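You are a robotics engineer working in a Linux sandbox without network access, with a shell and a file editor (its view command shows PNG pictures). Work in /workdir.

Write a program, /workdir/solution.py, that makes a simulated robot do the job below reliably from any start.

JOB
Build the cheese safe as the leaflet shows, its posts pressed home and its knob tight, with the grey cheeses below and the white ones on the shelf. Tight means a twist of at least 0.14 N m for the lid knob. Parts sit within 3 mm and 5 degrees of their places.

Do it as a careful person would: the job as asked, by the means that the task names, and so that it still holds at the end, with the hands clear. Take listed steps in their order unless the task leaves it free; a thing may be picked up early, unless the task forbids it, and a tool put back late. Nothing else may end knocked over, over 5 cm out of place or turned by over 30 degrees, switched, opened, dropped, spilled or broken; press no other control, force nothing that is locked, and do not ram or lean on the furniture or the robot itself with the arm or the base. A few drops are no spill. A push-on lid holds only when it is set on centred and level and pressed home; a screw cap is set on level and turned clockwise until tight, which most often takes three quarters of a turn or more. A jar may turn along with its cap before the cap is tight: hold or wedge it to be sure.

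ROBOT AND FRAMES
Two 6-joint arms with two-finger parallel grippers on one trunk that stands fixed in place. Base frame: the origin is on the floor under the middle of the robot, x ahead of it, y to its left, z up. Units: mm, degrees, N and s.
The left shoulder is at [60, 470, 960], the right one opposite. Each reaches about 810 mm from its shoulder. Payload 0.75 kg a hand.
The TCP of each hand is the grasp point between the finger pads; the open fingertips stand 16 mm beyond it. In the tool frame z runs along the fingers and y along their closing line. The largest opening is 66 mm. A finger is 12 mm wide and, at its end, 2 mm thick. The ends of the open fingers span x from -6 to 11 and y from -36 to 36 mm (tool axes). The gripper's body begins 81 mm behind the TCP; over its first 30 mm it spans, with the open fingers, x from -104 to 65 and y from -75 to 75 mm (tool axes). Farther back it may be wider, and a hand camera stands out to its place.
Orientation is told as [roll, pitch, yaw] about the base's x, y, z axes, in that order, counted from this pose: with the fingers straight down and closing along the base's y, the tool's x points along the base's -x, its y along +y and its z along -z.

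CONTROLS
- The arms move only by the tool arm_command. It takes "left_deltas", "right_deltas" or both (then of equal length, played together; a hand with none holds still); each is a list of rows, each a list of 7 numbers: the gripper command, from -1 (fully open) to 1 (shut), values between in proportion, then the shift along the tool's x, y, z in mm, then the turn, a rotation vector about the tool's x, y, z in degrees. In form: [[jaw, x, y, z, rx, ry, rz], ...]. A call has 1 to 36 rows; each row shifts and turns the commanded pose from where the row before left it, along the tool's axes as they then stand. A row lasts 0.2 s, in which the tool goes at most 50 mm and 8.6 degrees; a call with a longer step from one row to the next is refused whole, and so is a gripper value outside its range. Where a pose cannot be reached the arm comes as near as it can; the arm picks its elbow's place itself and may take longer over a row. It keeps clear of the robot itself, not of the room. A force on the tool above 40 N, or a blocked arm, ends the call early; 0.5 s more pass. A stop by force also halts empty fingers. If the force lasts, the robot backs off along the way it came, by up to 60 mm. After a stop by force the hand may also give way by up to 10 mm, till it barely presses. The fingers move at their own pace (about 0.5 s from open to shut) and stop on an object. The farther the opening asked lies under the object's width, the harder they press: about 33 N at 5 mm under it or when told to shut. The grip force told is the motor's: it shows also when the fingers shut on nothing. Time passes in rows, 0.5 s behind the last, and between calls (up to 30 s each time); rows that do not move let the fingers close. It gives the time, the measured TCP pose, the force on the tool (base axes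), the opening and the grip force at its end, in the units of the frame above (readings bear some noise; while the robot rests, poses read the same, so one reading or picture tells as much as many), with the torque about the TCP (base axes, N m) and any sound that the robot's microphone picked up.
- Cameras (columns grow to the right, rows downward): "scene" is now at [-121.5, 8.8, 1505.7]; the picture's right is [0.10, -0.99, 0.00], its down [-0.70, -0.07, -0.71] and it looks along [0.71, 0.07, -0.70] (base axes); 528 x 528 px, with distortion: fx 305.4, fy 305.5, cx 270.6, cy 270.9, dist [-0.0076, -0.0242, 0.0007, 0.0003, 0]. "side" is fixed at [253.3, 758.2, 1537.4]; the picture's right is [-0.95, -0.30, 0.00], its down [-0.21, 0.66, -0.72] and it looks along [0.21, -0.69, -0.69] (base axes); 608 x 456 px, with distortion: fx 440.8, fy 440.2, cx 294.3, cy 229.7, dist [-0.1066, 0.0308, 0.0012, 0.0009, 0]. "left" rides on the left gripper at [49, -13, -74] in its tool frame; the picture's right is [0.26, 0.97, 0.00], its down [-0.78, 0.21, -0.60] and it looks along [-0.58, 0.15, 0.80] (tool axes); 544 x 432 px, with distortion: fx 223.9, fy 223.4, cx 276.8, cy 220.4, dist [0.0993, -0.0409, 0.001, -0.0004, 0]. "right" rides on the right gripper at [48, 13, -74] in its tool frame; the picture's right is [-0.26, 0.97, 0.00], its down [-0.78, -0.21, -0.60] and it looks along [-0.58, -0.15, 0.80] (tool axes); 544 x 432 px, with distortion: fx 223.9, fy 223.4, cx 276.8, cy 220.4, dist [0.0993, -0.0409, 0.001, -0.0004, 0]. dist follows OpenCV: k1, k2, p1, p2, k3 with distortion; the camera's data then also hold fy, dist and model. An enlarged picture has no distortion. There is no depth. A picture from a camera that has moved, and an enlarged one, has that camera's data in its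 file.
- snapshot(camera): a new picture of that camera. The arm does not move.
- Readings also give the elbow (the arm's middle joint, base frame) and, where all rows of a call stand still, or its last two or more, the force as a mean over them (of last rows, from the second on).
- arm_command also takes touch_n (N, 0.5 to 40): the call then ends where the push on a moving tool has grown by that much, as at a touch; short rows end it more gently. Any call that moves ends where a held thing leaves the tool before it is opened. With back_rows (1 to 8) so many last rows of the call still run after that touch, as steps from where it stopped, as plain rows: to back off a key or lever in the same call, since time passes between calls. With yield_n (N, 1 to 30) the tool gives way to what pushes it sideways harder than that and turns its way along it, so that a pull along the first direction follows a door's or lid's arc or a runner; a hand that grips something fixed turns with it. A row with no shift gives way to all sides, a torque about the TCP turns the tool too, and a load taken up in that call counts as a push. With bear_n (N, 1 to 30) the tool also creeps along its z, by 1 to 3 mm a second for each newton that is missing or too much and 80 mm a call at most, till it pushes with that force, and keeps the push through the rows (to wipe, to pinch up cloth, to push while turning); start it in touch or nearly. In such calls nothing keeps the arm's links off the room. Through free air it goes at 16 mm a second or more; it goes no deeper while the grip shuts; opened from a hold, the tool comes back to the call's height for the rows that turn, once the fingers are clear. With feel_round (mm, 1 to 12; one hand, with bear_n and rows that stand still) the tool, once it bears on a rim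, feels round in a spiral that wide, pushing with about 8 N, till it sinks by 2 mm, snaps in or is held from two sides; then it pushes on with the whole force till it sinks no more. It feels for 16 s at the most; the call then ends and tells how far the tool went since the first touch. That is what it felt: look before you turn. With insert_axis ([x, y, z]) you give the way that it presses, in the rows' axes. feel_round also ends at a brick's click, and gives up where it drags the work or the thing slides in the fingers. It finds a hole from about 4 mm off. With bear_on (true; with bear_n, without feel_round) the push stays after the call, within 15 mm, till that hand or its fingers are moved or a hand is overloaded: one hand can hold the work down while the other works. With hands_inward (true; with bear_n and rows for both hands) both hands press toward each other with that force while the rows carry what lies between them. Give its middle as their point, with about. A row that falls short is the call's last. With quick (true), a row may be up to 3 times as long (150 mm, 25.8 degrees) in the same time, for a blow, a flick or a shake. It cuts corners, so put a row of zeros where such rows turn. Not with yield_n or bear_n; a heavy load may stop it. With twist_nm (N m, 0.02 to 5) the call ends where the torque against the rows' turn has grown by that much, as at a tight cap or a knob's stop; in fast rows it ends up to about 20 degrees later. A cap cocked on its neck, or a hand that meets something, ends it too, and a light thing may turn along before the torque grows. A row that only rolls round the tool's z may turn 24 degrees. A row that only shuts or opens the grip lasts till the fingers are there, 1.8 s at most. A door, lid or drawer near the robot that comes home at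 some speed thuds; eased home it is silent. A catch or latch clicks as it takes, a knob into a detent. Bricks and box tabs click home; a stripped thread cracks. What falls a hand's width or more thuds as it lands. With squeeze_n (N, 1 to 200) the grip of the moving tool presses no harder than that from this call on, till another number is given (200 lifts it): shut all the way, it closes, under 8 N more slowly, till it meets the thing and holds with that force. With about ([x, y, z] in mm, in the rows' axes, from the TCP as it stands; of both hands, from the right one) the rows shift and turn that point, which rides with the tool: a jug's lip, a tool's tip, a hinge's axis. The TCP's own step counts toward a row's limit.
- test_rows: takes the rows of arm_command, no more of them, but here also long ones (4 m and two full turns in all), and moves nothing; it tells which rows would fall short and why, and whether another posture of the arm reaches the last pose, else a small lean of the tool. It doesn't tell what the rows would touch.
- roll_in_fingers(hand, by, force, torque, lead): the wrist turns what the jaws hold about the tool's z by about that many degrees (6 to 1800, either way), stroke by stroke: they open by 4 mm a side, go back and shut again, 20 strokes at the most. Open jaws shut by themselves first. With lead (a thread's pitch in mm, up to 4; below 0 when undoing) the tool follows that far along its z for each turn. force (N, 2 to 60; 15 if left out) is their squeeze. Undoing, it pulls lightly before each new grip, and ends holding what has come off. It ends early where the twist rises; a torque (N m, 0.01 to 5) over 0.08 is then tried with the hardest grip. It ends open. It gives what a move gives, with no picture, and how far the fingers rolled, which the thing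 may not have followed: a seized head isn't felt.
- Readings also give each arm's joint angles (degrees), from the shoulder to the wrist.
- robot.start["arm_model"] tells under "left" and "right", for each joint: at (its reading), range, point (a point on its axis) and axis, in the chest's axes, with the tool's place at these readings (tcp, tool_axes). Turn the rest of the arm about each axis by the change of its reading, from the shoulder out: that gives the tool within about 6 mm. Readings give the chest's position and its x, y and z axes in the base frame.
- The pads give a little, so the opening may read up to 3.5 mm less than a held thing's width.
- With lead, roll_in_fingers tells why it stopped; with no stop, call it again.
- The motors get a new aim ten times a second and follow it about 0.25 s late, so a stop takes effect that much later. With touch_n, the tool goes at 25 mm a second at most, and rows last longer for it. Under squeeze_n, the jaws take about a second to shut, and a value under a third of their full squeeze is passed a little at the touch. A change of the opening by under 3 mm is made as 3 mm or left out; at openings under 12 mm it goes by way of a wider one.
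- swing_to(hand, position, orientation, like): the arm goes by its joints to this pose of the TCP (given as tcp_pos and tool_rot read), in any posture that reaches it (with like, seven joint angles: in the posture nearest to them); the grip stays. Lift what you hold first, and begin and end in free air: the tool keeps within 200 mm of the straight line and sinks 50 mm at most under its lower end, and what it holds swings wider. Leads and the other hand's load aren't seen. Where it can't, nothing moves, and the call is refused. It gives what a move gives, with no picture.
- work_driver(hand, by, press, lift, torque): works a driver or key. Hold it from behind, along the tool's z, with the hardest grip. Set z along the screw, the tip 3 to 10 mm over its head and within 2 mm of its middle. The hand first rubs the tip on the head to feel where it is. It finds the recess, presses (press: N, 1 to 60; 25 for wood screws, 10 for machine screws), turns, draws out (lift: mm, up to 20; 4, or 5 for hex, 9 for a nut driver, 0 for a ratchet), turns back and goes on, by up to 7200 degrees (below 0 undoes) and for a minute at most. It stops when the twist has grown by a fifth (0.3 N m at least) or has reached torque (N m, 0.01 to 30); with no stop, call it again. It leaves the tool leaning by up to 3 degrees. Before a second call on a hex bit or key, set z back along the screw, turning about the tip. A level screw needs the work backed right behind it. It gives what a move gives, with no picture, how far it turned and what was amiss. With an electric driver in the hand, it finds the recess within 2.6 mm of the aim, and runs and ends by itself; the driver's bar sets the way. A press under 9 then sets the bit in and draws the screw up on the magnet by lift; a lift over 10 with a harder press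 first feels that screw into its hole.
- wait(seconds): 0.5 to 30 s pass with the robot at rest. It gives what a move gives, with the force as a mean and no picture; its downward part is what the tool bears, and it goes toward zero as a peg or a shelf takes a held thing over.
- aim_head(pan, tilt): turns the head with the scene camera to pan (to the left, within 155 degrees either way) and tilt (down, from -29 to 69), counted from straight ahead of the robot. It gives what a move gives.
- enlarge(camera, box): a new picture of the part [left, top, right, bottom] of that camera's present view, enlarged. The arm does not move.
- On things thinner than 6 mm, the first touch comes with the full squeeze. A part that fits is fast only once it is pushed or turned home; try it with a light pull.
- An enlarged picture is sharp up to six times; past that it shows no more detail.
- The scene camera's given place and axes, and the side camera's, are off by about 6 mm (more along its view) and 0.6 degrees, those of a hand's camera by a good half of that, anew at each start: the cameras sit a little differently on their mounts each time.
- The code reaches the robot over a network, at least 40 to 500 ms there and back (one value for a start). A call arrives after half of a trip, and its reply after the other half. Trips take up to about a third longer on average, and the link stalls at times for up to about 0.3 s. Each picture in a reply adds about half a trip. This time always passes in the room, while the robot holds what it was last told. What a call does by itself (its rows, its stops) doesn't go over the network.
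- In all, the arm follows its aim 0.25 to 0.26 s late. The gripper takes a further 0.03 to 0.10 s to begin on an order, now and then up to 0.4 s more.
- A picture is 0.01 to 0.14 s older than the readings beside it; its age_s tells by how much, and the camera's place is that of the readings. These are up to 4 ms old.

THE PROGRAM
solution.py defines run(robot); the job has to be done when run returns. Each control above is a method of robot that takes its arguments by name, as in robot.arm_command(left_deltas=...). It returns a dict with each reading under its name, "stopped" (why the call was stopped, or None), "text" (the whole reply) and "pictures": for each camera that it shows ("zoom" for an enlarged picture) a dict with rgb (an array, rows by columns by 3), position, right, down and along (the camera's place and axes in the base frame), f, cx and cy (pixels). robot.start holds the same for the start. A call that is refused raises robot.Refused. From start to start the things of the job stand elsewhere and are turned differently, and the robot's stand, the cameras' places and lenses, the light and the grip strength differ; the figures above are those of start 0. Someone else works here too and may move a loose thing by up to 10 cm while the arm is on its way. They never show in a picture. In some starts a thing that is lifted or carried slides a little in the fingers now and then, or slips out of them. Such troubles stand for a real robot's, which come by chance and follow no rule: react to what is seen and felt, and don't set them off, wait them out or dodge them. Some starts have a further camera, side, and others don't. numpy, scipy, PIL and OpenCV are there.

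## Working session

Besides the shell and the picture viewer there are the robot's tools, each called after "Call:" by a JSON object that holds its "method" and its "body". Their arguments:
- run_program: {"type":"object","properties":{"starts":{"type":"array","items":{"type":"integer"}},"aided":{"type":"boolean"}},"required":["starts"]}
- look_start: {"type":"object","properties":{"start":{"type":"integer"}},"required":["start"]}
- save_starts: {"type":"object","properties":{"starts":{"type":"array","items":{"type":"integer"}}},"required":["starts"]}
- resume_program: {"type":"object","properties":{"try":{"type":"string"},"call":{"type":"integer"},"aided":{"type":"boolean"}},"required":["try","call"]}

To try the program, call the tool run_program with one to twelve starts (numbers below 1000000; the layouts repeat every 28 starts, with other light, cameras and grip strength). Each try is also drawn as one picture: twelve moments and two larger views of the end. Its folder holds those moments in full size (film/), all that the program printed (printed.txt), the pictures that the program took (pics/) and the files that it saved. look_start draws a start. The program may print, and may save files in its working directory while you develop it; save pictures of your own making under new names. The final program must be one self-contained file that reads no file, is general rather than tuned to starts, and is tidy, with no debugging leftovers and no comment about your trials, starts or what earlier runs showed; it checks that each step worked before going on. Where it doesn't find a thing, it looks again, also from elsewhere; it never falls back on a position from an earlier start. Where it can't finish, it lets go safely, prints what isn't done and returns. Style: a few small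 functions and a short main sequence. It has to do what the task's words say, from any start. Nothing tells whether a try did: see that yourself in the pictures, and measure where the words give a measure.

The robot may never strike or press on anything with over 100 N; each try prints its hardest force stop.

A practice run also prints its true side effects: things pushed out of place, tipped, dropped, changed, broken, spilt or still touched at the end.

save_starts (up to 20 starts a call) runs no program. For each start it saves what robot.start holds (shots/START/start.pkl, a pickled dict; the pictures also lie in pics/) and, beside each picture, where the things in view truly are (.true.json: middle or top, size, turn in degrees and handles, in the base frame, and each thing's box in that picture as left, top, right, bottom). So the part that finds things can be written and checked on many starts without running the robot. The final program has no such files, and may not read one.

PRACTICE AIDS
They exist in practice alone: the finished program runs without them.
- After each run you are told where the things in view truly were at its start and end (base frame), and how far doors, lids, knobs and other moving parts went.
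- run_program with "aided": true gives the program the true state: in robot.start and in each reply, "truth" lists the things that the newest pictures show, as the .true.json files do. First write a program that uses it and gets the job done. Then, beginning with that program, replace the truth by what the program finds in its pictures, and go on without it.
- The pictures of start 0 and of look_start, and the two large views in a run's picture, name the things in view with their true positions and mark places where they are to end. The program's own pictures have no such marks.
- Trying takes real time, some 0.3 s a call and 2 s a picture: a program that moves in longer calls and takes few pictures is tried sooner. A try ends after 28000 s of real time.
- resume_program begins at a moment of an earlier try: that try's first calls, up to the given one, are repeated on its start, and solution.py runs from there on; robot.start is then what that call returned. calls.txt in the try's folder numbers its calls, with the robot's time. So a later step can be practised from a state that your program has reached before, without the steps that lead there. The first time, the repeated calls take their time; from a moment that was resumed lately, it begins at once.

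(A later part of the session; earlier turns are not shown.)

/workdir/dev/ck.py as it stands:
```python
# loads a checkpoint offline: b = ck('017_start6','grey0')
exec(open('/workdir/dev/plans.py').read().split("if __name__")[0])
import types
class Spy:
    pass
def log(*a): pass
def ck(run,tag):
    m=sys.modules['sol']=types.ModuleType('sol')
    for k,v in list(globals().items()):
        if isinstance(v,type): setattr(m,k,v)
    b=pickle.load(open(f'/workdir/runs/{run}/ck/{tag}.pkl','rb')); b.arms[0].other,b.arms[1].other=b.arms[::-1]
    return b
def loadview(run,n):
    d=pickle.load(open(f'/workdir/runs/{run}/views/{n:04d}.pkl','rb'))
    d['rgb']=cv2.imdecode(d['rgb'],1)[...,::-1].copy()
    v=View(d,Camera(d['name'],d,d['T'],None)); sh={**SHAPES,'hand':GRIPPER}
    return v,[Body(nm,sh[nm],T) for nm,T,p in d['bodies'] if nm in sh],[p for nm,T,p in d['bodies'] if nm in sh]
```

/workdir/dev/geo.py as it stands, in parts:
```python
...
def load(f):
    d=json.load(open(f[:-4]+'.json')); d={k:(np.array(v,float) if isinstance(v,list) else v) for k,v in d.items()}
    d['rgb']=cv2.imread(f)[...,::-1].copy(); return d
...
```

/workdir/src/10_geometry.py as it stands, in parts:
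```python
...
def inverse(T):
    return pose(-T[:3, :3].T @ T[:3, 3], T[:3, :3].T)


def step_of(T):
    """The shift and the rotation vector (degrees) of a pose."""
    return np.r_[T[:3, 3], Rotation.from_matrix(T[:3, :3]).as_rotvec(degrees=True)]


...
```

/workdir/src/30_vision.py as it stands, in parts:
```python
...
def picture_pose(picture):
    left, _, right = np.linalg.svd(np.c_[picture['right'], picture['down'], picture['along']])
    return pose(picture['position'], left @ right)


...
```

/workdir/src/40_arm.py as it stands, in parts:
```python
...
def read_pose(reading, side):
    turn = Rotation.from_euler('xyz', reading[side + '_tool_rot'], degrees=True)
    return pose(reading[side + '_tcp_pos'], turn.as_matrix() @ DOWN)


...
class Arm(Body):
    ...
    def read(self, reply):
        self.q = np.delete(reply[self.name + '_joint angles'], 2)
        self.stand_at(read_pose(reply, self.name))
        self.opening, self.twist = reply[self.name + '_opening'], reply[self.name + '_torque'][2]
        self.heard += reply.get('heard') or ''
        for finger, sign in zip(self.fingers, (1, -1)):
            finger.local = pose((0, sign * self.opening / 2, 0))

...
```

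```bash
cd /workdir; awk '$1>=1060 && $1<=1193' runs/038_start251/log.txt | cut -c1-210 | tail -n +20 | head -170
```

```text
1075 1483.5   fit ['l221', 's1545'] shelf:391/0.78 | shelf(3.2,1.3) | chi 1
1075 1483.5 > withdraw
1076 1486.2   move l 1 at [ 523.5   25.2 1006.6] err [-1.83  0.13 -2.72] [ 0.    0.08 -0.02] F [-2.5  4.5 -0.8] op 16.4
1076 1486.2 > put_in
1078 1488.4   move l 2 at [ 522.7   26.7 1007.2] err [ 0.4   1.74 -0.07] [ 0.2  -0.12 -0.11] F [ 4.8 -5.5  0.1] op 16.4
1081 1499.0   move r 20 at [ 525.2 -187.7 1070.2] err [-1.39  0.6   0.03] [-0.16 -0.04  0.28] F [-3.  -0.8  0.6] op 65.9
1081 1499.0 > line_up
1084 1499.0   fit ['l221'] lid:18/0.89 post:23/0.61 post:37/0.68 long :82/0.90 long :89/0.83 knob:18/0.78 |  | chi 0
1084 1499.0   fit ['s1548'] base:97/0.96 post:36/0.78 post:188/0.94 post:105/0.90 post:38/0.76 long :44/0.86 end p:84/0.73 end p:59/0.83 grey :44/1.00 grey :50/0.74 |  | chi 2
1084 1499.0   fit ['r497'] base:32/0.62 post:32/0.69 post:74/0.80 post:92/0.84 post:14/0.14 long :105/0.87 end p:125/0.95 end p:29/0.38 grey :13/0.54 |  | chi 1
1084 1499.0   fit ['r497'] base:32/0.62 post:32/0.66 post:75/0.80 post:94/0.85 long :104/0.87 end p:124/0.96 grey :13/0.54 |  | chi 0
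1084 1499.0   fit ['l221', 's1548', 'r497'] shelf:611/0.74 | shelf(0.1,0.6) | chi 3
1084 1499.0   fit ['l221', 's1548', 'r497'] shelf:610/0.73 | shelf(0.1,0.6) | chi 2
1084 1499.0   fit ['l221', 's1548', 'r497'] shelf:610/0.73 | shelf(0.2,0.6) | chi 2
1085 1502.9   move l 1 at [ 522.    26.9 1003.4] err [-1.41  1.18 -3.19] [ 0.36 -0.03 -0.  ] F [-0.6  1.5 -1.3] op 16.4
1087 1504.7   inch l 0 at [522.5  24.4 998.5] err [-0.05 -0.14 -1.41] [ 0.19 -0.09  0.14] F [-3.1  3.8 -1.6] op 16.4
1087 1504.7   settled 0.21 3 trim [[0.15, 0.04, 0.06], [-0.17, 0.01, -0.04]]
1090 1504.7   fit ['l221'] base:13/1.00 lid:20/0.95 post:38/0.55 post:60/0.67 long :77/0.88 long :88/0.82 knob:19/0.68 |  | chi 0
1090 1504.7   fit ['s1548'] base:97/0.95 post:26/0.73 post:189/0.95 post:104/0.88 post:32/0.81 long :46/0.87 end p:82/0.76 end p:49/0.69 grey :40/0.97 grey :39/0.85 |  | chi 1
1090 1504.7   fit ['r498'] base:23/0.39 post:28/0.75 post:75/0.79 post:95/0.85 post:23/0.39 long :118/0.85 end p:127/0.95 end p:23/0.35 grey :6/0.50 |  | chi 0
1090 1504.7   fit ['l221', 's1548', 'r498'] shelf:606/0.71 |  | chi 1
1090 1504.7   fit ['l221', 's1548', 'r498'] shelf:608/0.72 |  | chi 1
1090 1504.7   fit ['l221', 's1548', 'r498'] shelf:608/0.74 |  | chi 1
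1092 1509.2   inch l 0 at [522.1  24.1 998.4] err [-0.19 -0.39 -1.75] [-0.03 -0.15 -0.1 ] F [ 3.9 -5.5  0.7] op 16.4
1092 1509.2   settled 0.50 2 trim [[0.12, 0.04, -0.12], [-0.17, 0.06, -0.04]]
1095 1509.2   fit ['l221'] base:8/0.88 lid:20/0.90 post:40/0.50 post:60/0.70 long :75/0.89 long :90/0.81 knob:19/0.74 |  | chi 1
1095 1509.2   fit ['s1548'] base:101/0.95 post:27/0.78 post:187/0.93 post:105/0.91 post:28/0.82 long :47/0.85 end p:81/0.72 end p:48/0.65 grey :39/1.00 grey :38/0.87 |  | chi 1
1095 1509.2   fit ['r498'] base:21/0.43 post:27/0.85 post:76/0.80 post:97/0.81 post:18/0.50 long :113/0.84 end p:127/0.95 end p:27/0.33 grey :8/0.38 |  | chi 0
1095 1509.2   fit ['r498'] base:22/0.36 post:28/0.79 post:76/0.80 post:96/0.81 post:21/0.48 long :116/0.84 end p:130/0.95 |  | chi 0
1095 1509.2   fit ['l221', 's1548', 'r498'] shelf:604/0.74 |  | chi 2
1095 1509.2   fit ['l221', 's1548', 'r498'] shelf:605/0.73 |  | chi 2
1095 1509.2   fit ['l221', 's1548', 'r498'] shelf:606/0.72 |  | chi 1
1097 1513.9   inch l 0 at [ 520.7   25.1 1000.5] err [-1.56  0.75  0.34] [-0.1   0.23  0.38] F [ 0.2  0.6 -2.1] op 16.4
1099 1515.7   inch l 0 at [ 522.5   24.5 1000.6] err [0.24 0.14 0.45] [ 0.1  -0.09  0.08] F [-4.5  4.  -2.4] op 16.4
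1099 1515.7   settled 0.38 4 trim [[0.09, -0.0, -0.24], [-0.17, 0.16, 0.06]]
1102 1515.7   fit ['l221'] lid:20/0.85 post:31/0.48 post:56/0.73 long :80/0.86 long :91/0.81 knob:19/0.74 |  | chi 1
1102 1515.7   fit ['s1548'] base:100/0.94 post:27/0.81 post:188/0.94 post:102/0.88 post:30/0.80 long :47/0.89 end p:74/0.74 end p:48/0.69 grey :41/1.00 grey :41/0.83 |  | chi 1
1102 1515.7   fit ['r498'] base:24/0.54 post:28/0.86 post:76/0.80 post:94/0.84 post:18/0.33 long :110/0.85 end p:128/0.96 end p:30/0.30 grey :8/0.50 |  | chi 1
1102 1515.7   fit ['r498'] base:25/0.52 post:27/0.85 post:77/0.78 post:95/0.84 long :109/0.84 end p:127/0.97 grey :8/0.38 |  | chi 1
1102 1515.7   fit ['l221', 's1548', 'r498'] shelf:597/0.73 |  | chi 1
1102 1515.7   fit ['l221', 's1548', 'r498'] shelf:602/0.74 |  | chi 1
1102 1515.7   fit ['l221', 's1548', 'r498'] shelf:600/0.74 |  | chi 1
1104 1520.4   inch l 0 at [523.2  24.8 998.7] err [ 1.03  0.43 -1.5 ] [ 0.06 -0.27  0.05] F [ 4.9 -6.  -0.6] op 16.4
1106 1522.2   inch l 0 at [521.9  24.3 998.6] err [-0.36 -0.06 -1.61] [-0.05  0.14  0.02] F [ 0.7 -1.2 -1.7] op 16.4
1106 1522.2   settled 0.52 4 trim [[0.11, -0.0, -0.42], [-0.17, 0.16, -0.08]]
1109 1522.2   fit ['l221'] base:23/0.91 lid:20/0.90 post:39/0.46 post:64/0.77 long :73/0.90 long :90/0.81 knob:19/0.68 |  | chi 1
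1109 1522.2   fit ['s1548'] base:100/0.95 post:26/0.73 post:188/0.94 post:104/0.88 post:30/0.80 long :46/0.89 end p:90/0.77 end p:49/0.67 grey :40/1.00 grey :38/0.87 |  | chi 1
1109 1522.2   fit ['r498'] base:23/0.39 post:28/0.79 post:76/0.82 post:96/0.86 post:21/0.43 long :106/0.90 end p:127/0.95 end p:25/0.40 grey :9/0.22 |  | chi 0
1109 1522.2   fit ['l221', 's1548', 'r498'] shelf:610/0.72 |  | chi 2
1109 1522.2   fit ['l221', 's1548', 'r498'] shelf:609/0.71 | shelf(0.6,0.4) | chi 1
1109 1522.2   fit ['l221', 's1548', 'r498'] shelf:610/0.72 |  | chi 2
1111 1526.6   inch l 0 at [ 522.    23.4 1003. ] err [-0.49 -1.03  3.1 ] [-0.33 -0.25  0.25] F [ 2.7 -4.9 -0.7] op 16.4
1113 1528.4   inch l 0 at [521.7  23.  998.8] err [-0.78 -1.34 -1.1 ] [-0.14  0.13 -0.22] F [ 3.6 -5.2 -0.4] op 16.4
1115 1530.2   inch l 0 at [ 523.7   25.4 1002.9] err [1.21 1.06 3.01] [-0.04 -0.38  0.01] F [-0.7  0.6 -2. ] op 16.4
1117 1532.1   inch l 0 at [ 523.4   24.3 1002.5] err [ 0.91 -0.03  2.6 ] [-0.33 -0.25  0.15] F [0.2 0.3 0.3] op 16.4
1117 1532.1   settled 1.16 8 trim [[0.11, 0.02, -0.28], [-0.2, 0.16, -0.08]]
1120 1532.1   fit ['l221'] lid:19/0.89 post:28/0.43 post:54/0.78 long :76/0.88 long :89/0.81 end p:4/0.00 knob:17/0.65 |  | chi 1
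1120 1532.1   fit ['s1548'] base:99/0.94 post:28/0.79 post:187/0.93 post:102/0.89 post:33/0.82 long :46/0.91 end p:78/0.74 end p:54/0.67 grey :43/1.00 grey :45/0.82 |  | chi 1
1120 1532.1   fit ['r497'] base:26/0.50 post:26/0.88 post:77/0.77 post:95/0.84 post:18/0.33 long :99/0.89 end p:126/0.95 end p:32/0.22 grey :11/0.45 |  | chi 0
1120 1532.1   fit ['r497'] base:29/0.48 post:25/0.84 post:74/0.74 post:95/0.85 long :99/0.88 end p:122/0.96 grey :12/0.42 |  | chi 0
1120 1532.1   fit ['l221', 's1548', 'r497'] shelf:610/0.73 |  | chi 1
1120 1532.1   fit ['l221', 's1548', 'r497'] shelf:607/0.73 |  | chi 1
1120 1532.1   fit ['l221', 's1548', 'r497'] shelf:609/0.73 |  | chi 1
1122 1536.7   inch l 0 at [ 522.6   23.8 1003. ] err [ 0.3  -0.67  2.92] [-0.38 -0.21 -0.11] F [ 3.6 -4.  -0.9] op 16.4
1124 1538.5   inch l 0 at [522.4  25.3 997.5] err [ 0.11  0.82 -2.58] [0.33 0.12 0.08] F [-0.4  0.5 -1.3] op 16.4
1126 1540.3   inch l 0 at [522.3  24.1 999.8] err [ 0.   -0.38 -0.28] [ 0.01 -0.05  0.02] F [ 3.1 -3.7 -0.2] op 16.4
1126 1540.3   settled 0.37 6 trim [[0.11, -0.03, -0.31], [-0.2, 0.2, -0.03]]
1129 1540.3   fit ['l221'] lid:21/0.95 post:33/0.42 post:57/0.72 long :76/0.88 long :88/0.83 knob:18/0.72 |  | chi 0
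1129 1540.3   fit ['s1548'] base:99/0.94 post:28/0.75 post:187/0.94 post:102/0.89 post:30/0.80 long :46/0.89 end p:74/0.76 end p:52/0.63 grey :43/1.00 grey :40/0.88 |  | chi 1
1129 1540.3   fit ['r497'] base:22/0.50 post:26/0.81 post:78/0.79 post:96/0.82 post:19/0.32 long :103/0.87 end p:128/0.95 end p:28/0.46 grey :8/0.50 |  | chi 1
1129 1540.3   fit ['l221', 's1548', 'r497'] shelf:597/0.74 |  | chi 1
1129 1540.3   fit ['l221', 's1548', 'r497'] shelf:602/0.74 |  | chi 1
1129 1540.3   fit ['l221', 's1548', 'r497'] shelf:598/0.74 |  | chi 1
1129 1540.3 REL None () [ 1.06  2.26 69.2   0.18  0.01  0.17]
1129 1540.3    TRUE in base [  1.6  -1.5 159. ] tilt 0 yaw 0.0 | believed [  2.8  -1.1 158.8] | base [526.0, 25.0, 805.0] -74.0 [526.2  24.  827.1]
1129 1540.3 > sink
1130 1544.5   move l 3 at [522.   23.  995.2] err [-1.35 -1.3   4.34] [-0.2  -0.    0.06] F [ 2.8 -3.5 -0.3] op 16.4
1132 1546.3   inch l 0 at [522.7  24.1 982.3] err [ 0.18 -0.4  -1.86] [ 0.04 -0.09  0.12] F [ 3.9 -5.4 -0.2] op 16.6
1135 1546.3   fit ['l221'] base:23/0.65 lid:21/0.90 post:61/0.62 post:93/0.75 long :68/0.85 long :83/0.81 end p:56/0.91 end p:23/0.78 knob:18/0.89 |  | chi 1
1135 1546.3   fit ['s1568'] base:90/0.91 post:12/0.67 post:187/0.93 post:124/0.94 post:20/0.85 long :38/0.82 end p:93/0.80 end p:29/0.69 grey :39/1.00 grey :33/0.85 |  | chi 1
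1135 1546.3   fit ['r511'] base:20/0.65 post:30/0.73 post:92/0.85 post:86/0.91 post:45/0.58 long :114/0.84 end p:138/0.97 end p:24/0.54 |  | chi 1
1135 1546.3   fit ['l221', 's1568', 'r511'] shelf:595/0.78 | shelf(0.2,0.4) | chi 1
1135 1546.3   fit ['l221', 's1568', 'r511'] shelf:595/0.79 | shelf(0.2,0.3) | chi 0
1135 1546.3   fit ['l221', 's1568', 'r511'] shelf:593/0.79 |  | chi 0
1135 1546.3 REL True (np.float64(52.400000000000006),) [ 1.09  2.37 51.37  0.16  0.33  0.22]
1135 1546.3    TRUE in base [  1.6  -1.5 141. ] tilt 0 yaw 0.0 | believed [  2.9  -1.2 141. ] | base [526.0, 25.0, 805.0] -74.0 [526.5  24.2 827.2]
1135 1546.3 > sink
1136 1550.0   move l 2 at [523.1  24.5 975.1] err [-0.89  0.02 -1.96] [ 0.13 -0.07 -0.03] F [ 3.2 -4.5  0.3] op 16.4
1137 1551.0   inch l 0 at [523.2  24.3 972.2] err [ 0.38 -0.51  1.13] [ 0.15 -0.19  0.25] F [ 2.9 -4.7 -0.4] op 16.4
1140 1551.0   fit ['l221'] base:15/0.87 lid:21/0.90 post:83/0.73 post:94/0.81 long :65/0.92 long :77/0.82 end p:58/0.90 end p:27/0.85 knob:17/0.76 |  | chi 0
1140 1551.0   fit ['s1583'] base:89/0.87 post:16/0.56 post:192/0.91 post:134/0.92 post:15/0.67 long :39/0.92 end p:92/0.85 end p:22/0.50 grey :37/1.00 grey :29/0.86 |  | chi 1
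1140 1551.0   fit ['r521'] base:30/0.63 post:29/0.76 post:107/0.79 post:82/0.95 post:51/0.67 long :108/0.85 end p:150/0.96 end p:19/0.58 |  | chi 1
1140 1551.0   fit ['l221', 's1583', 'r521'] shelf:591/0.77 |  | chi 1
1140 1551.0   fit ['l221', 's1583', 'r521'] shelf:596/0.77 |  | chi 1
1140 1551.0   fit ['l221', 's1583', 'r521'] shelf:591/0.78 | shelf(0.2,0.3) | chi 1
1140 1551.0 REL True (np.float64(39.400000000000006),) [ 1.28  2.46 41.42  0.1  -0.04  0.36]
1140 1551.0    TRUE in base [  1.6  -1.5 131. ] tilt 1 yaw 0.0 | believed [  3.   -1.3 131. ] | base [526.0, 25.0, 805.0] -74.0 [526.3  24.1 827.1]
1140 1551.0 > sink
1141 1555.5   move l 6 at [522.6  24.1 953.1] err [-0.9  -0.39  2.67] [-0.21 -0.25  0.14] F [0.5 0.9 0.8] op 16.4
1143 1557.3   inch l 0 at [523.2  24.1 945.7] err [ 0.33 -0.55  2.77] [ 0.02 -0.19  0.03] F [-0.8 -0.2  0.1] op 16.4
1146 1557.3   fit ['l221'] base:16/0.94 lid:5/0.80 post:145/0.84 post:110/0.94 long :55/0.93 long :50/0.80 end p:120/0.82 end p:21/0.81 knob:10/0.90 |  | chi 1
1146 1557.3   fit ['s1616'] base:112/0.88 post:55/0.75 post:198/0.93 post:146/0.86 long :34/0.94 end p:91/0.87 grey :22/1.00 grey :11/0.73 |  | chi 1
1146 1557.3   fit ['r544'] base:49/0.80 post:30/0.77 post:130/0.88 post:53/0.98 post:74/0.72 long :87/0.83 end p:160/0.95 end p:27/0.63 grey :5/0.20 |  | chi 1
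1146 1557.3   fit ['l221', 's1616', 'r544'] shelf:583/0.77 | shelf(0.9,1.9) | chi 2
1146 1557.3   fit ['l221', 's1616', 'r544'] shelf:579/0.79 | shelf(0.9,1.9) | chi 1
1146 1557.3   fit ['l221', 's1616', 'r544'] shelf:584/0.77 | shelf(1.0,1.9) | chi 0
1146 1557.3 REL True (np.float64(11.400000000000006),) [ 1.66  2.65 14.27  2.   -0.9   0.16]
1146 1557.3    TRUE in base [  1.6  -1.5 104. ] tilt 3 yaw 0.0 | believed [  2.5  -1.3 103.9] | base [526.0, 25.0, 805.0] -74.0 [526.5  24.  827.1]
1146 1557.3 > sink
1147 1561.3   move l 2 at [523.7  24.  942.2] err [-0.43 -0.14  2.46] [-0.21 -0.09 -0.09] F [-6.4  6.3  1.9] op 16.4
1148 1562.3   inch l 0 at [523.4  24.8 934.7] err [0.1  0.32 1.27] [-0.15  0.11 -0.04] F [-3.5  3.2 -1. ] op 16.4
1151 1562.3   fit ['l221'] base:15/0.93 post:146/0.89 post:100/0.94 long :46/0.93 long :17/0.65 end p:126/0.72 end p:11/0.91 |  | chi 1
1151 1562.3   fit ['s1627'] base:120/0.92 post:59/0.75 post:201/0.94 post:149/0.84 long :33/0.82 end p:87/0.91 grey :20/0.95 grey :6/0.83 |  | chi 2
1151 1562.3   fit ['r552'] base:54/0.76 post:32/0.75 post:138/0.88 post:47/0.98 post:82/0.79 long :82/0.80 end p:159/0.95 end p:31/0.68 grey :5/0.40 |  | chi 1
1151 1562.3   fit ['l221', 's1627', 'r552'] shelf:578/0.77 | shelf(0.6,1.6) | chi 1
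1151 1562.3   fit ['l221', 's1627', 'r552'] shelf:575/0.77 | shelf(0.6,1.7) | chi 0
1151 1562.3   fit ['l221', 's1627', 'r552'] shelf:578/0.77 | shelf(0.6,1.7) | chi 0
1151 1562.3 REL True (1.5,) [ 0.73  2.51  3.28  1.26 -0.82 -0.04]
1151 1562.3    TRUE in base [ 1.9 -0.6 93. ] tilt 2 yaw 0.0 | believed [ 2.7 -0.4 92.9] | base [526.0, 25.0, 805.0] -74.0 [526.7  24.1 827.1]
1151 1562.3 > centre
1152 1565.8   inch l 0 at [524.3  24.9 934.5] err [0.35 0.45 0.94] [-0.2  -0.25  0.05] F [-4.1  3.6 -2.1] op 16.4
1153 1566.7   inch l 0 at [524.2  25.  934.5] err [0.26 0.55 0.94] [-0.03 -0.17  0.07] F [-2.6  2.3 -0.3] op 16.4
1154 1567.6   inch l 0 at [524.3  25.  934.4] err [0.36 0.55 0.85] [-0.03 -0.17  0.07] F [-2.   1.7  0. ] op 16.4
1155 1568.5   inch l 0 at [523.8  24.3 932.6] err [-0.12 -0.15 -0.95] [ 0.11  0.42 -0.16] F [-3.1  3.9 -1.3] op 16.4
1155 1568.5   settled 0.36 4 trim [[0.11, 0.14, -0.31], [-0.2, 0.2, -0.21]]
1158 1568.5   fit ['l221'] base:18/0.67 post:139/0.92 post:99/0.97 long :41/0.93 long :6/0.83 end p:116/0.76 end p:13/0.85 |  | chi 2
1158 1568.5   fit ['s1628'] base:129/0.88 post:56/0.70 post:202/0.94 post:158/0.78 post:4/0.50 long :31/0.94 end p:81/0.91 end p:7/0.14 grey :21/0.95 grey :11/0.73 |  | chi 1
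1158 1568.5   fit ['r553'] base:53/0.77 post:31/0.77 post:144/0.88 post:48/0.90 post:86/0.74 long :76/0.84 end p:158/0.94 end p:32/0.66 grey :7/0.43 |  | chi 0
1158 1568.5   fit ['l221', 's1628', 'r553'] shelf:568/0.78 |  | chi 3
1158 1568.5   fit ['l221', 's1628', 'r553'] shelf:573/0.79 |  | chi 3
1158 1568.5   fit ['l221', 's1628', 'r553'] shelf:567/0.79 |  | chi 3
1160 1573.0   inch l 0 at [524.7  24.2 934.4] err [ 0.98 -0.02  0.92] [ 0.04  0.37 -0.06] F [ 3.9 -3.3 -0.1] op 16.4
1161 1573.9   inch l 0 at [523.9  23.7 931.9] err [ 0.16 -0.54 -1.58] [ 0.37 -0.17 -0.25] F [ 3.6 -5.6 -0.2] op 16.4
1163 1575.7   inch l 0 at [523.7  25.3 931. ] err [-0.03  1.07 -2.49] [0.12 0.46 0.1 ] F [ 1.4 -2.7 -2. ] op 16.4
1165 1577.5   inch l 0 at [522.8  25.7 932.6] err [-0.93  1.48 -0.89] [0.11 0.36 0.5 ] F [ 0.1  0.9 -2. ] op 16.4
1165 1577.5   settled 1.86 7 trim [[0.15, 0.14, -0.09], [-0.2, -0.11, -0.21]]
1168 1577.5   fit ['l221'] base:19/0.79 post:140/0.92 post:107/0.96 long :39/0.95 long :5/0.40 end p:100/0.75 end p:16/0.88 |  | chi 1
1168 1577.5   fit ['s1628'] base:128/0.89 post:56/0.70 post:202/0.94 post:153/0.80 post:4/0.00 long :31/0.94 end p:82/0.90 end p:5/0.20 grey :20/1.00 grey :7/0.86 |  | chi 0
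1168 1577.5   fit ['r553'] base:51/0.78 post:28/0.82 post:143/0.87 post:50/0.90 post:87/0.71 long :77/0.84 end p:159/0.96 end p:32/0.62 grey :6/0.33 |  | chi 1
1168 1577.5   fit ['l221', 's1628', 'r553'] shelf:572/0.77 | shelf(0.5,0.6) | chi 7
1168 1577.5   fit ['l221', 's1628', 'r553'] shelf:574/0.78 | shelf(0.5,0.4) | chi 6
1168 1577.5   fit ['l221', 's1628', 'r553'] shelf:565/0.77 | shelf(0.5,0.6) | chi 6
1169 1581.0   inch l 0 at [523.4  24.6 933.3] err [0.32 0.08 0.07] [-0.16 -0.11  0.  ] F [ 3.2 -4.8 -0.7] op 16.4
1169 1581.0   settled 0.35 1 trim [[0.17, 0.14, -0.19], [-0.2, -0.07, -0.21]]
1172 1581.0   fit ['l221'] base:15/0.87 post:139/0.91 post:98/0.98 long :45/0.89 long :14/0.71 end p:123/0.78 end p:12/0.83 |  | chi 0
1172 1581.0   fit ['s1628'] base:127/0.88 post:60/0.73 post:200/0.93 post:153/0.82 long :32/0.94 end p:83/0.88 grey :23/0.91 grey :7/0.71 |  | chi 0
1172 1581.0   fit ['r552'] base:52/0.81 post:31/0.74 post:140/0.85 post:50/0.90 post:85/0.74 long :69/0.86 end p:162/0.95 end p:33/0.67 grey :4/0.00 |  | chi 0
1172 1581.0   fit ['l221', 's1628', 'r552'] shelf:576/0.80 | shelf(0.6,0.8) | chi 2
1172 1581.0   fit ['l221', 's1628', 'r552'] shelf:572/0.80 | shelf(0.6,0.9) | chi 0
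1172 1581.0   fit ['l221', 's1628', 'r552'] shelf:576/0.78 | shelf(0.6,0.8) | chi 0
1174 1585.3   inch l 0 at [524.5  24.4 933.8] err [0.35 0.03 0.2 ] [ 0.26 -0.05 -0.09] F [-3.6  4.9 -0.7] op 16.4
1174 1585.3   settled 0.38 2 trim [[0.17, 0.07, -0.19], [-0.2, -0.07, -0.07]]
1177 1585.3   fit ['l221'] base:15/0.87 post:142/0.92 post:93/0.98 long :45/0.84 long :12/0.83 end p:119/0.76 end p:13/0.92 |  | chi 1
1177 1585.3   fit ['s1630'] base:128/0.88 post:56/0.75 post:203/0.93 post:155/0.78 post:4/0.50 long :31/0.97 end p:87/0.89 end p:6/0.17 grey :24/0.88 grey :13/0.54 |  | chi 2
1177 1585.3   fit ['r553'] base:54/0.81 post:28/0.82 post:140/0.86 post:51/0.92 post:84/0.74 long :79/0.87 end p:159/0.95 end p:32/0.66 grey :5/0.00 |  | chi 0
1177 1585.3   fit ['l221', 's1630', 'r553'] shelf:579/0.78 | shelf(0.2,0.5) | chi 1
1177 1585.3   fit ['l221', 's1630', 'r553'] shelf:575/0.79 | shelf(0.2,0.5) | chi 0
1177 1585.3   fit ['l221', 's1630', 'r553'] shelf:581/0.79 | shelf(0.2,0.5) | chi 0
1179 1589.8   inch l 0 at [524.3  23.6 934.2] err [ 0.2  -0.86  0.43] [0.12 0.18 0.22] F [ 4.  -4.9 -0.6] op 16.4
1181 1591.6   inch l 0 at [524.4  24.2 935.1] err [ 0.38 -0.26  1.42] [-0.23 -0.18 -0.03] F [ 1.9 -5.7  0.2] op 16.4
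1183 1593.5   inch l 0 at [524.8  24.3 933.3] err [ 0.69 -0.16 -0.48] [0.11 0.08 0.12] F [-3.9  4.7 -0.3] op 16.4
1185 1595.3   inch l 0 at [524.4  24.6 933.9] err [0.38 0.14 0.22] [ 0.01 -0.11 -0.04] F [ 3.  -3.8 -1.9] op 16.4
1185 1595.3   settled 0.44 8 trim [[0.14, -0.08, -0.08], [-0.2, -0.16, -0.07]]
1188 1595.3   fit ['l221'] base:14/0.86 post:143/0.92 post:96/0.98 long :45/0.93 long :13/0.77 end p:118/0.79 end p:12/0.92 |  | chi 0
1188 1595.3   fit ['s1630'] base:133/0.88 post:56/0.79 post:201/0.94 post:157/0.76 post:4/0.25 long :31/0.94 end p:86/0.90 end p:8/0.12 grey :24/0.92 grey :9/0.44 |  | chi 1
1188 1595.3   fit ['r552'] base:56/0.80 post:31/0.77 post:143/0.85 post:53/0.94 post:84/0.70 long :80/0.86 end p:161/0.96 end p:30/0.63 grey :5/0.00 |  | chi 0
1188 1595.3   fit ['l221', 's1630', 'r552'] shelf:583/0.78 |  | chi 0
1188 1595.3   fit ['l221', 's1630', 'r552'] shelf:586/0.78 |  | chi 0
1188 1595.3   fit ['l221', 's1630', 'r552'] shelf:589/0.78 |  | chi 0
1188 1595.3 REL True () [ 0.61  2.63  2.79  0.06 -0.04  0.01]
```

```bash
cd /workdir; cat > /tmp/t.py <<'E'
import pickle,numpy as np,os
np.set_printoptions(precision=2,suppress=True,linewidth=200)
for n in list(range(1088,1130)):
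    f=f'runs/038_start251/views/{n:04d}.pkl'
    if os.path.exists(f):
        d=pickle.load(open(f,'rb'))
        h=[T for nm,T,p in d['bodies'] if nm=='hand'][0]; s=[T for nm,T,p in d['bodies'] if nm=='shelf'][0]; b=[T for nm,T,p in d['bodies'] if nm=='base'][0]
        print(n,d['name'],'hand',h[:3,3],'shelf',s[:3,3],'base',b[:3,3],'rel',(np.linalg.inv(b)@s)[:3,3],'inhand',(np.linalg.inv(h)@s)[:3,3])
E
python3 /tmp/t.py; sed -n 1120,1132p runs/038_start251/calls.txt | cut -c1-250; sed -n '/^class Belief/,/^class [A-Z]/p' src/10_geometry.py; ls runs/038_start251/pics | sed -n 1,10p
```

```text
1088 left hand [524.74  23.94 999.58] shelf [528.9   23.67 963.43] base [526.22  24.02 827.19] rel [  2.86  -1.17 136.23] inhand [-20.75   0.35  29.9 ]
1089 scene hand [524.71  23.92 999.57] shelf [528.87  23.65 963.43] base [526.2   24.   827.18] rel [  2.87  -1.18 136.24] inhand [-20.74   0.35  29.89]
1090 right hand [524.73  23.91 999.57] shelf [528.89  23.65 963.42] base [526.21  23.99 827.17] rel [  2.87  -1.18 136.24] inhand [-20.75   0.35  29.89]
1093 left hand [524.48  23.73 999.27] shelf [528.87  23.42 962.92] base [526.22  24.01 827.16] rel [  2.78  -1.39 135.76] inhand [-20.8    0.42  30.13]
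1094 scene hand [524.46  23.72 999.27] shelf [528.85  23.41 962.93] base [526.2   23.99 827.15] rel [  2.78  -1.4  135.77] inhand [-20.79   0.42  30.12]
1095 right hand [524.47  23.72 999.26] shelf [528.86  23.41 962.92] base [526.21  23.99 827.14] rel [  2.78  -1.39 135.77] inhand [-20.79   0.42  30.13]
1100 left hand [ 525.04   23.91 1000.99] shelf [529.44  23.74 964.56] base [526.22  23.99 827.14] rel [  3.43  -1.23 137.41] inhand [-20.82   0.4   30.21]
1101 scene hand [ 525.03   23.9  1000.99] shelf [529.42  23.73 964.56] base [526.21  23.98 827.14] rel [  3.43  -1.24 137.41] inhand [-20.82   0.4   30.2 ]
1102 right hand [ 525.04   23.9  1000.98] shelf [529.43  23.73 964.56] base [526.22  23.98 827.13] rel [  3.43  -1.23 137.42] inhand [-20.82   0.39  30.2 ]
1107 left hand [524.17  23.94 999.45] shelf [528.49  23.63 962.99] base [526.22  23.98 827.13] rel [  2.5   -1.07 135.85] inhand [-20.83   0.44  30.23]
1108 scene hand [524.16  23.93 999.45] shelf [528.48  23.62 962.99] base [526.21  23.97 827.14] rel [  2.5   -1.07 135.85] inhand [-20.83   0.44  30.23]
1109 right hand [524.18  23.93 999.44] shelf [528.49  23.62 962.99] base [526.22  23.97 827.12] rel [  2.5   -1.07 135.86] inhand [-20.83   0.43  30.22]
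1118 left hand [ 525.52   23.86 1003.52] shelf [529.85  23.39 967.41] base [526.22  23.98 827.12] rel [  3.75  -1.68 140.28] inhand [-20.73   0.35  29.89]
1119 scene hand [ 525.52   23.85 1003.52] shelf [529.84  23.38 967.41] base [526.21  23.97 827.12] rel [  3.76  -1.68 140.28] inhand [-20.72   0.35  29.88]
1120 right hand [ 525.52   23.85 1003.52] shelf [529.85  23.38 967.42] base [526.22  23.97 827.12] rel [  3.75  -1.68 140.28] inhand [-20.72   0.34  29.88]
1127 left hand [ 524.67   23.94 1000.87] shelf [528.98  23.6  964.47] base [526.22  23.97 827.12] rel [  2.97  -1.22 137.33] inhand [-20.84   0.46  30.15]
1128 scene hand [ 524.66   23.94 1000.87] shelf [528.97  23.59 964.47] base [526.21  23.96 827.13] rel [  2.97  -1.22 137.33] inhand [-20.84   0.46  30.14]
1129 right hand [ 524.67   23.94 1000.86] shelf [528.97  23.59 964.47] base [526.21  23.96 827.12] rel [  2.97  -1.22 137.34] inhand [-20.85   0.46  30.14]
1120 1532.8 s enlarge
1121 1535.8 s swing_to
1122 1536.7 s swing_to
1123 1537.6 s swing_to
1124 1538.5 s swing_to
1125 1539.4 s swing_to
1126 1540.3 s swing_to
1127 1540.5 s enlarge
1128 1540.8 s enlarge
1129 1541.1 s enlarge
1130 1544.5 s arm_command
1131 1545.4 s swing_to
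1132 1546.3 s swing_to
000_left.json
000_left.png
000_right.json
000_right.png
000_scene.json
000_scene.png
000_side.json
000_side.png
009_zoom.json
009_zoom.png
```

```bash
cd /workdir; cat src/10_geometry.py | sed -n 1,200p; sed -n '/^class Fit/,$p' src/30_vision.py
```

```text
# ---------------------------------------------------------------- geometry

def unit(v):
    return v / np.maximum(np.linalg.norm(v, axis=-1, keepdims=True), 1e-9)


def pose(at=(0, 0, 0), turn=(0, 0, 0)):
    """A 4 x 4 pose from a place and a rotation matrix or a rotation vector in degrees."""
    T = np.eye(4)
    T[:3, :3] = turn if np.ndim(turn) == 2 else cv2.Rodrigues(np.radians(turn))[0]
    T[:3, 3] = at
    return T


def spin(yaw, at=(0, 0, 0)):
    return pose(at, (0, 0, yaw))


def inverse(T):
    return pose(-T[:3, :3].T @ T[:3, 3], T[:3, :3].T)


def step_of(T):
    """The shift and the rotation vector (degrees) of a pose."""
    return np.r_[T[:3, 3], Rotation.from_matrix(T[:3, :3]).as_rotvec(degrees=True)]


def carry(T, points):
    return np.asarray(points, float) @ T[:3, :3].T + T[:3, 3]


def yaw_of(T):
    return np.degrees(np.arctan2(T[1, 0], T[0, 0]))


def lean_of(T):
    return np.degrees(np.arccos(np.clip(T[2, 2], -1, 1)))


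def wrap(angle, period=360):
    return (angle + period / 2) % period - period / 2


def box(xs, ys, zs):
    return np.array(list(product(xs, ys, zs)), float)


def ring(radius, z, x=0, y=0, count=48):
    a = np.linspace(0, 2 * np.pi, count, endpoint=False)
    return np.c_[x + radius * np.cos(a), y + radius * np.sin(a), np.full(count, float(z))]


def lathe(*profile):
    return np.vstack([ring(radius, z) for radius, z in profile])


def rounded(xs, ys, zs, radius):
    ball = unit(box(*[(-1, -.4, 0, .4, 1)] * 3))
    ball = ball[np.abs(box(*[(-1, -.4, 0, .4, 1)] * 3)).max(1) == 1]
    core = box(*[(lo + radius, hi - radius) for lo, hi in (xs, ys, zs)])
    return (core[:, None] + radius * ball).reshape(-1, 3)


def taper(one, two):
    """The corners of a block between two rectangles, each given by its ranges in x and y and its z."""
    return np.stack([box(xs, ys, [z]) for xs, ys, z in (one, two)], 1).reshape(8, 3)


def skin(corners, gap=11):
    """Points spread over the faces of a block with eight corners."""
    corners = corners.reshape(2, 2, 2, 3)
    counts = [int(np.linalg.norm(np.diff(corners, axis=k), axis=-1).max() / gap) + 2 for k in range(3)]
    share = box(*[np.linspace(0, 1, count) for count in counts])
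    share = share[(share % 1 == 0).any(1)]
    return np.einsum('ni,nj,nk,ijkd->nd', *np.stack([1 - share.T, share.T], 2), corners)


def strew(a, b, gap):
    """Points along the segments a-b, with the segments' directions."""
    count = np.ceil(np.linalg.norm(b - a, axis=1) / gap).astype(int)
    which = np.repeat(np.arange(len(a)), count)
    share = (np.arange(len(which)) - np.repeat(np.cumsum(count) - count, count) + .5) / count[which]
    return a[which] + share[:, None] * (b - a)[which], unit(b - a)[which], which


class Block:
    """A convex piece of a thing."""

    def __init__(self, points):
        self.hull = ConvexHull(points)
        self.points = points[self.hull.vertices]
        self.planes = np.unique(self.hull.equations.round(4), axis=0)
        if len(self.planes) > 40:
            normals = unit(box(*[(-1, 0, 1)] * 3))
            normals = np.vstack([normals[normals.any(1)], ring(1, 0, count=24)])
            self.planes = np.c_[normals, -(self.points @ normals.T).max(0)]
        self.middle = (self.points.min(0) + self.points.max(0)) / 2
        self.radius = np.linalg.norm(self.points - self.middle, axis=1).max()

    def gap(self, points):
        return (points @ self.planes[:, :3].T + self.planes[:, 3]).max(-1)

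    def hides(self, eye, points, slack=.15):
        """Which points the block hides from the eye."""
        rays = points - eye
        near = np.linalg.norm(np.cross(unit(rays), self.middle - eye), axis=1) < self.radius
        rate = rays[near] @ self.planes[:, :3].T
        cut = -(self.planes[:, :3] @ eye + self.planes[:, 3] + slack) / np.where(rate == 0, 1e-9, rate)
        enter = np.where(rate < 0, cut, 0).max(1, initial=0)
        near[near] = enter < np.where(rate >= 0, cut, 1).min(1, initial=1)
        return near

    def creases(self):
        """Points on the sharp edges, their directions and the normals of the two faces."""
        hull = self.hull
        face, corner = np.nonzero(hull.neighbors > np.arange(len(hull.neighbors))[:, None])
        one, two = hull.equations[face, :3], hull.equations[hull.neighbors[face, corner], :3]
        sharp = (one * two).sum(1) < .85
        ends = [hull.points[hull.simplices[face, (corner + k) % 3]][sharp] for k in (1, 2)]
        points, ways, which = strew(*ends, .7)
        return points, ways, one[sharp][which], two[sharp][which]


class Shape:
    """Sharp blocks show their edges, soft ones their outline, plain ones only hide things.

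    The solids (ranges in x, y and z, and a radius for the upright edges) are the room that it takes.
    """

    def __init__(self, sharp=(), soft=(), plain=(), drawn=(), solids=()):
        sharp, self.soft, plain = ([Block(b) for b in kind] for kind in (sharp, soft, plain))
        self.shown, self.blocks, self.solids = sharp + self.soft, sharp + self.soft + plain, solids
        self.points = np.vstack([block.points for block in self.blocks])
        self.bounds = box(*zip(self.points.min(0), self.points.max(0)))
        self.middle = self.bounds.mean(0)
        lines = [strew(loop, np.roll(loop, -1, 0), .7)[:2] for loop in drawn]
        for block in sharp:
            points, ways, one, two = block.creases()
            shut = [self.gap(points + .3 * side) < 0 for side in (one - two, two - one, one + two)]
            real = (shut[0] == shut[1]) & ~shut[2]
            lines.append((points[real], ways[real]))
        self.edges = [np.vstack([line[k] for line in lines] + [np.zeros((0, 3))]) for k in (0, 1)]

    def skins(self):
        """Points spread over each solid."""
        for *ranges, radius in self.solids:
            points = skin(box(*ranges), 14)
            yield np.c_[unit(points[:, :2]) * radius, points[:, 2]] if radius else points

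    def gap(self, points):
        return np.min([block.gap(points) for block in self.blocks], axis=0)

    def lines(self, eye):
        """The points and directions of the lines that an eye there sees."""
        seen = ~np.any([b.hides(eye, self.edges[0]) for b in self.blocks], axis=0)
        found = [[part[seen] for part in self.edges]]
        for block in self.soft:
            rays, ahead = block.points - eye, unit(block.middle - eye)
            if (rays @ ahead).min() > 1:
                flat = (rays / (rays @ ahead)[:, None]) @ np.linalg.svd(ahead[None])[2][1:].T
                loop = block.points[ConvexHull(flat).vertices]
                points, ways, _ = strew(loop, np.roll(loop, -1, 0), .7)
                others = [b for b in self.blocks if b is not block]
                seen = ~np.any([b.hides(eye, points, -.3) for b in others] + [np.zeros(len(points))], axis=0)
                found.append((points[seen], ways[seen]))
        return [np.vstack([line[k] for line in found]) for k in (0, 1)]


class Body:
    """A thing or a frame whose pose counts from its parent's."""

    def __init__(self, name, shape=None, local=np.eye(4), parent=None):
        self.name, self.shape, self.local, self.parent = name, shape, local, parent

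    @property
    def pose(self):
        return self.local if self.parent is None else self.parent.pose @ self.local

    @property
    def at(self):
        return self.pose[:3, 3]

    @property
    def centre(self):
        return carry(self.pose, self.shape.middle)

    def line(self):
        """The body and all that it rides on."""
        return [self] + (self.parent.line() if self.parent else [])

    def put(self, T, parent):
        self.local, self.parent = inverse(parent.pose) @ T, parent

    def rates(self):
        """Its shift and turn, in its own axes, for a step in each of its six unknowns."""
        return np.eye(6)

    def nudge(self, step):
        self.local = self.local @ pose(step[:3], step[3:])

class Fit:
    """Moves bodies, as far as the belief allows, till the seen ones' lines lie on the views' edges."""

    def __init__(self, views, seen, bodies, belief):
        self.views, self.seen, self.bodies = views, seen, bodies
        self.mark()
        moving = {body for m in self.marks for body in set(m.body.line()) ^ set(m.view.line())}
        self.free = [body for body in belief.bodies if body in moving]
        self.start = [body.local for body in self.free]
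        rates = belief.rates(self.free)
        self.prior = rates @ belief.cover @ rates.T + 1e-5 * np.eye(len(rates))
        self.cover, self.shift, self.met = self.prior, np.zeros(len(self.prior)), {}
        self.random = np.random.default_rng(0)

    def mark(self):
        marks = [Marks(view, body, self.bodies) for view in self.views for body in self.seen if view.may_show(body)]
        self.marks = [m for m in marks if len(m.own) > 3]

    def move_to(self, shift):
        self.shift = shift
        for body, start, step in zip(self.free, self.start, shift.reshape(-1, 6)):
            body.local = start @ pose(step[:3], step[3:])

    def search(self, tries=2000):
        """Finds the rough poses: a cloud of guesses along the six least known ways is drawn together."""
        if not self.marks:
            return self
        linear = [[part[::1 + len(m.own) // 70] for part in m.linear(self.free)] for m in self.marks]
        root = np.linalg.cholesky(self.prior)
        flow = np.concatenate([rates for *_, rates in linear]) @ root
        power, ways = np.linalg.eigh(np.einsum('nij,nik->jk', flow, flow) / len(flow))
        power, ways = power[-6:], root @ ways[:, -6:]
        cloud = self.random.normal(size=(tries, 6)) * self.random.uniform(.5, 1.5, (tries, 1))
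        cloud[0] = 0
        for k, reach in enumerate([r for r in (12, 8, 5) if r < np.sqrt(power.sum()) / 2] + [3, 3, 2, 2]):
            score = -(cloud ** 2).sum(1) / 6
            for m, (pixels, normals, rates) in zip(self.marks, linear):
                at = np.float32(rates @ ways) @ np.float32(cloud.T) + np.float32(pixels[:, :, None])
                score += m.view.nearness(reach, normals, at).sum(0)
            best = cloud[np.argsort(-score)[:tries // 60]]
            jitter = self.random.uniform(.3, 1.5, (tries, 1)) / np.sqrt(power / (.6 * reach) ** 2 + 2 + k)
            cloud = best[self.random.integers(len(best), size=tries)] + jitter * self.random.normal(size=cloud.shape)
            cloud[:len(best)] = best
        self.move_to(ways @ best[0])
        self.mark()
        return self

    def polish(self, reaches=(5, 3, 2, 1.3)):
        """Settles the poses on the edges, and notes how well each body's lines are met."""
        weight = np.linalg.inv(self.prior)
        for reach in reaches if self.marks else ():
            found, span = [], int(2.5 * reach) + 2
            for m in self.marks:
                pixels, normals, rates = m.linear(self.free)
                found.append((np.einsum('ni,nij->nj', normals, rates), *m.view.crossings(pixels, normals, span)))
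            rates, offsets, strength = (np.vstack(part) for part in zip(*found))
            step = np.zeros(len(weight))
            for _ in range(6):
                miss = offsets - (rates @ step)[:, None]
                likely = strength * np.exp(-(miss / reach) ** 2 / 2)
                share = likely / (.08 + likely.sum(1, keepdims=True))
                firm = rates.T @ (rates * share.sum(1)[:, None]) / 4 + weight
                step += np.linalg.solve(firm, rates.T @ (share * miss).sum(1) / 4 - weight @ (self.shift + step))
            self.cover = np.linalg.inv(firm)
            self.move_to(self.shift + step)
            hits = np.split(likely.max(1) > .12, np.cumsum([len(m.own) for m in self.marks])[:-1])
            self.met = dict(zip(self.marks, hits))
        return self

    def count(self, body=None, view=None):
        """How many marks of a body or a view there are, and what share of them lies on an edge."""
        hits = [h for m, h in self.met.items() if body in (None, m.body) and view in (None, m.view)]
        total = sum(map(len, hits))
        return total, sum(h.sum() for h in hits) / max(total, 1)

    def shows(self, body, least):
        """Whether that share of the body's lines is met, and some of those along each of its axes."""
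        count, share = self.count(body)
        if count < 8 or share < least:
            return False
        hits, axes = np.hstack([(h, np.abs(m.ways).argmax(1)) for m, h in self.met.items() if m.body is body])
        return all(hits[axes == k].mean() > .15 for k in range(3) if (axes == k).sum() > max(20, count / 8))

    def undo(self):
        for body, start in zip(self.free, self.start):
            body.local = start
```

```bash
cd /workdir; sed -n '/^def picture_pose/,/^class View/p' src/30_vision.py; cat > /tmp/t.py <<'E'
exec(open('/workdir/dev/ck.py').read())
import glob,os
for run in ['038_start251','038_start279','038_start260','038_start254']:
  for tag in (1,4,6,8,9,10,11,12,14,16):
    b=ck(run,tag); d=b.robot.__dict__; n=d['n']; last=d['last']
    out=[]
    for k in range(n,n-4,-1):
        f=f'runs/{run}/pics/{k:03d}_zoom.json'
        if os.path.exists(f):
            j=json.load(open(f)); 
            j=j.get('camera',j)
            P=picture_pose(j)
            for a in b.arms:
                R=read_pose(last,a.name); T=P@inverse(a.mount)
                if np.linalg.norm(T[:3,3]-R[:3,3])<30: out.append((k,a.name,(T-R)[:3,3].round(2),step_of(inverse(R)@T)[3:].round(2)))
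    print(run,tag,out)
E
python3 /tmp/t.py; cat runs/038_start251/pics/1127_zoom.json
```

```text
def picture_pose(picture):
    left, _, right = np.linalg.svd(np.c_[picture['right'], picture['down'], picture['along']])
    return pose(picture['position'], left @ right)


class Camera(Body):
    def __init__(self, name, picture, local, parent):
        super().__init__(name, None, local, parent)
        self.f, self.axis = picture['f'], np.array([picture['cx'], picture['cy']])
        self.size = np.array(picture['rgb'].shape[1::-1])

    def project(self, points):
        """The points' pixels, and the points in the camera's frame."""
        p = carry(inverse(self.pose), points)
        return self.axis + self.f * p[:, :2] / np.maximum(p[:, 2:], 1e-3), p

    def shoot(self, robot, points, most):
        """A picture without distortion, enlarged up to most times on the points."""
        pixels = np.clip(self.project(points)[0], 0, self.size) if points is not None else np.outer((0, 1), self.size)
        half = self.size / 2 * np.clip((1.1 * np.ptp(pixels, axis=0) / self.size).max(), 1 / most, 1)
        middle = np.clip((pixels.min(0) + pixels.max(0)) / 2, half, self.size - half)
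        return robot.enlarge(camera=self.name, box=np.r_[middle - half, middle + half].tolist())['pictures']['zoom']


class View(Camera):
038_start251 1 []
038_start251 4 []
038_start251 6 []
038_start251 8 []
038_start251 9 [(922, 'left', array([2.24, 0.22, 2.86]), array([-0.02,  0.17, -0.2 ]))]
038_start251 10 [(1525, 'right', array([-1.82, -0.5 , -0.58]), array([-0.05, -0.01, -0.13]))]
038_start251 11 []
038_start251 12 []
038_start251 14 []
038_start251 16 []
038_start279 1 [(96, 'right', array([-0.06,  1.34,  1.98]), array([-0.1 ,  0.17, -0.15]))]
038_start279 4 [(315, 'left', array([ 0.18, -0.14,  3.04]), array([0.21, 0.02, 0.61]))]
038_start279 6 []
038_start279 8 []
038_start279 9 []
038_start279 10 [(844, 'right', array([-1.09,  0.56,  1.3 ]), array([-0.12, -0.08, -0.24]))]
038_start279 11 [(932, 'right', array([-0.46, -0.14,  0.71]), array([-0.2 , -0.14, -0.1 ]))]
038_start279 12 []
038_start279 14 []
038_start279 16 []
038_start260 1 []
038_start260 4 [(309, 'left', array([1.71, 0.63, 3.71]), array([ 0.07, -0.25,  0.56]))]
038_start260 6 []
038_start260 8 []
038_start260 9 []
038_start260 10 [(783, 'right', array([-1.46, -0.84, -0.69]), array([-0.06,  0.03, -0.03]))]
038_start260 11 []
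038_start260 12 []
038_start260 14 [(1002, 'right', array([-1.6 , -1.78,  1.69]), array([-0.14,  0.18, -0.34]))]
038_start260 16 [(1275, 'left', array([2.16, 1.38, 5.08]), array([0.23, 0.1 , 0.74]))]
038_start254 1 [(100, 'right', array([ 1.18, -1.77,  1.58]), array([-0.05,  0.05, -0.06]))]
038_start254 4 []
038_start254 6 []
038_start254 8 [(522, 'right', array([ 0.38, -2.92,  0.01]), array([ 0.01, -0.2 ,  0.02]))]
038_start254 9 []
038_start254 10 []
038_start254 11 []
038_start254 12 []
038_start254 14 []
038_start254 16 []
{"position": [513.9, 36.5, 1016.9], "right": [0.1325, -0.9798, 0.1499], "down": [-0.9886, -0.1415, -0.0509], "along": [0.0711, -0.1415, -0.9874], "f": 221.4, "cx": 279.1, "cy": 225.4, "age_s": 0.022}
```

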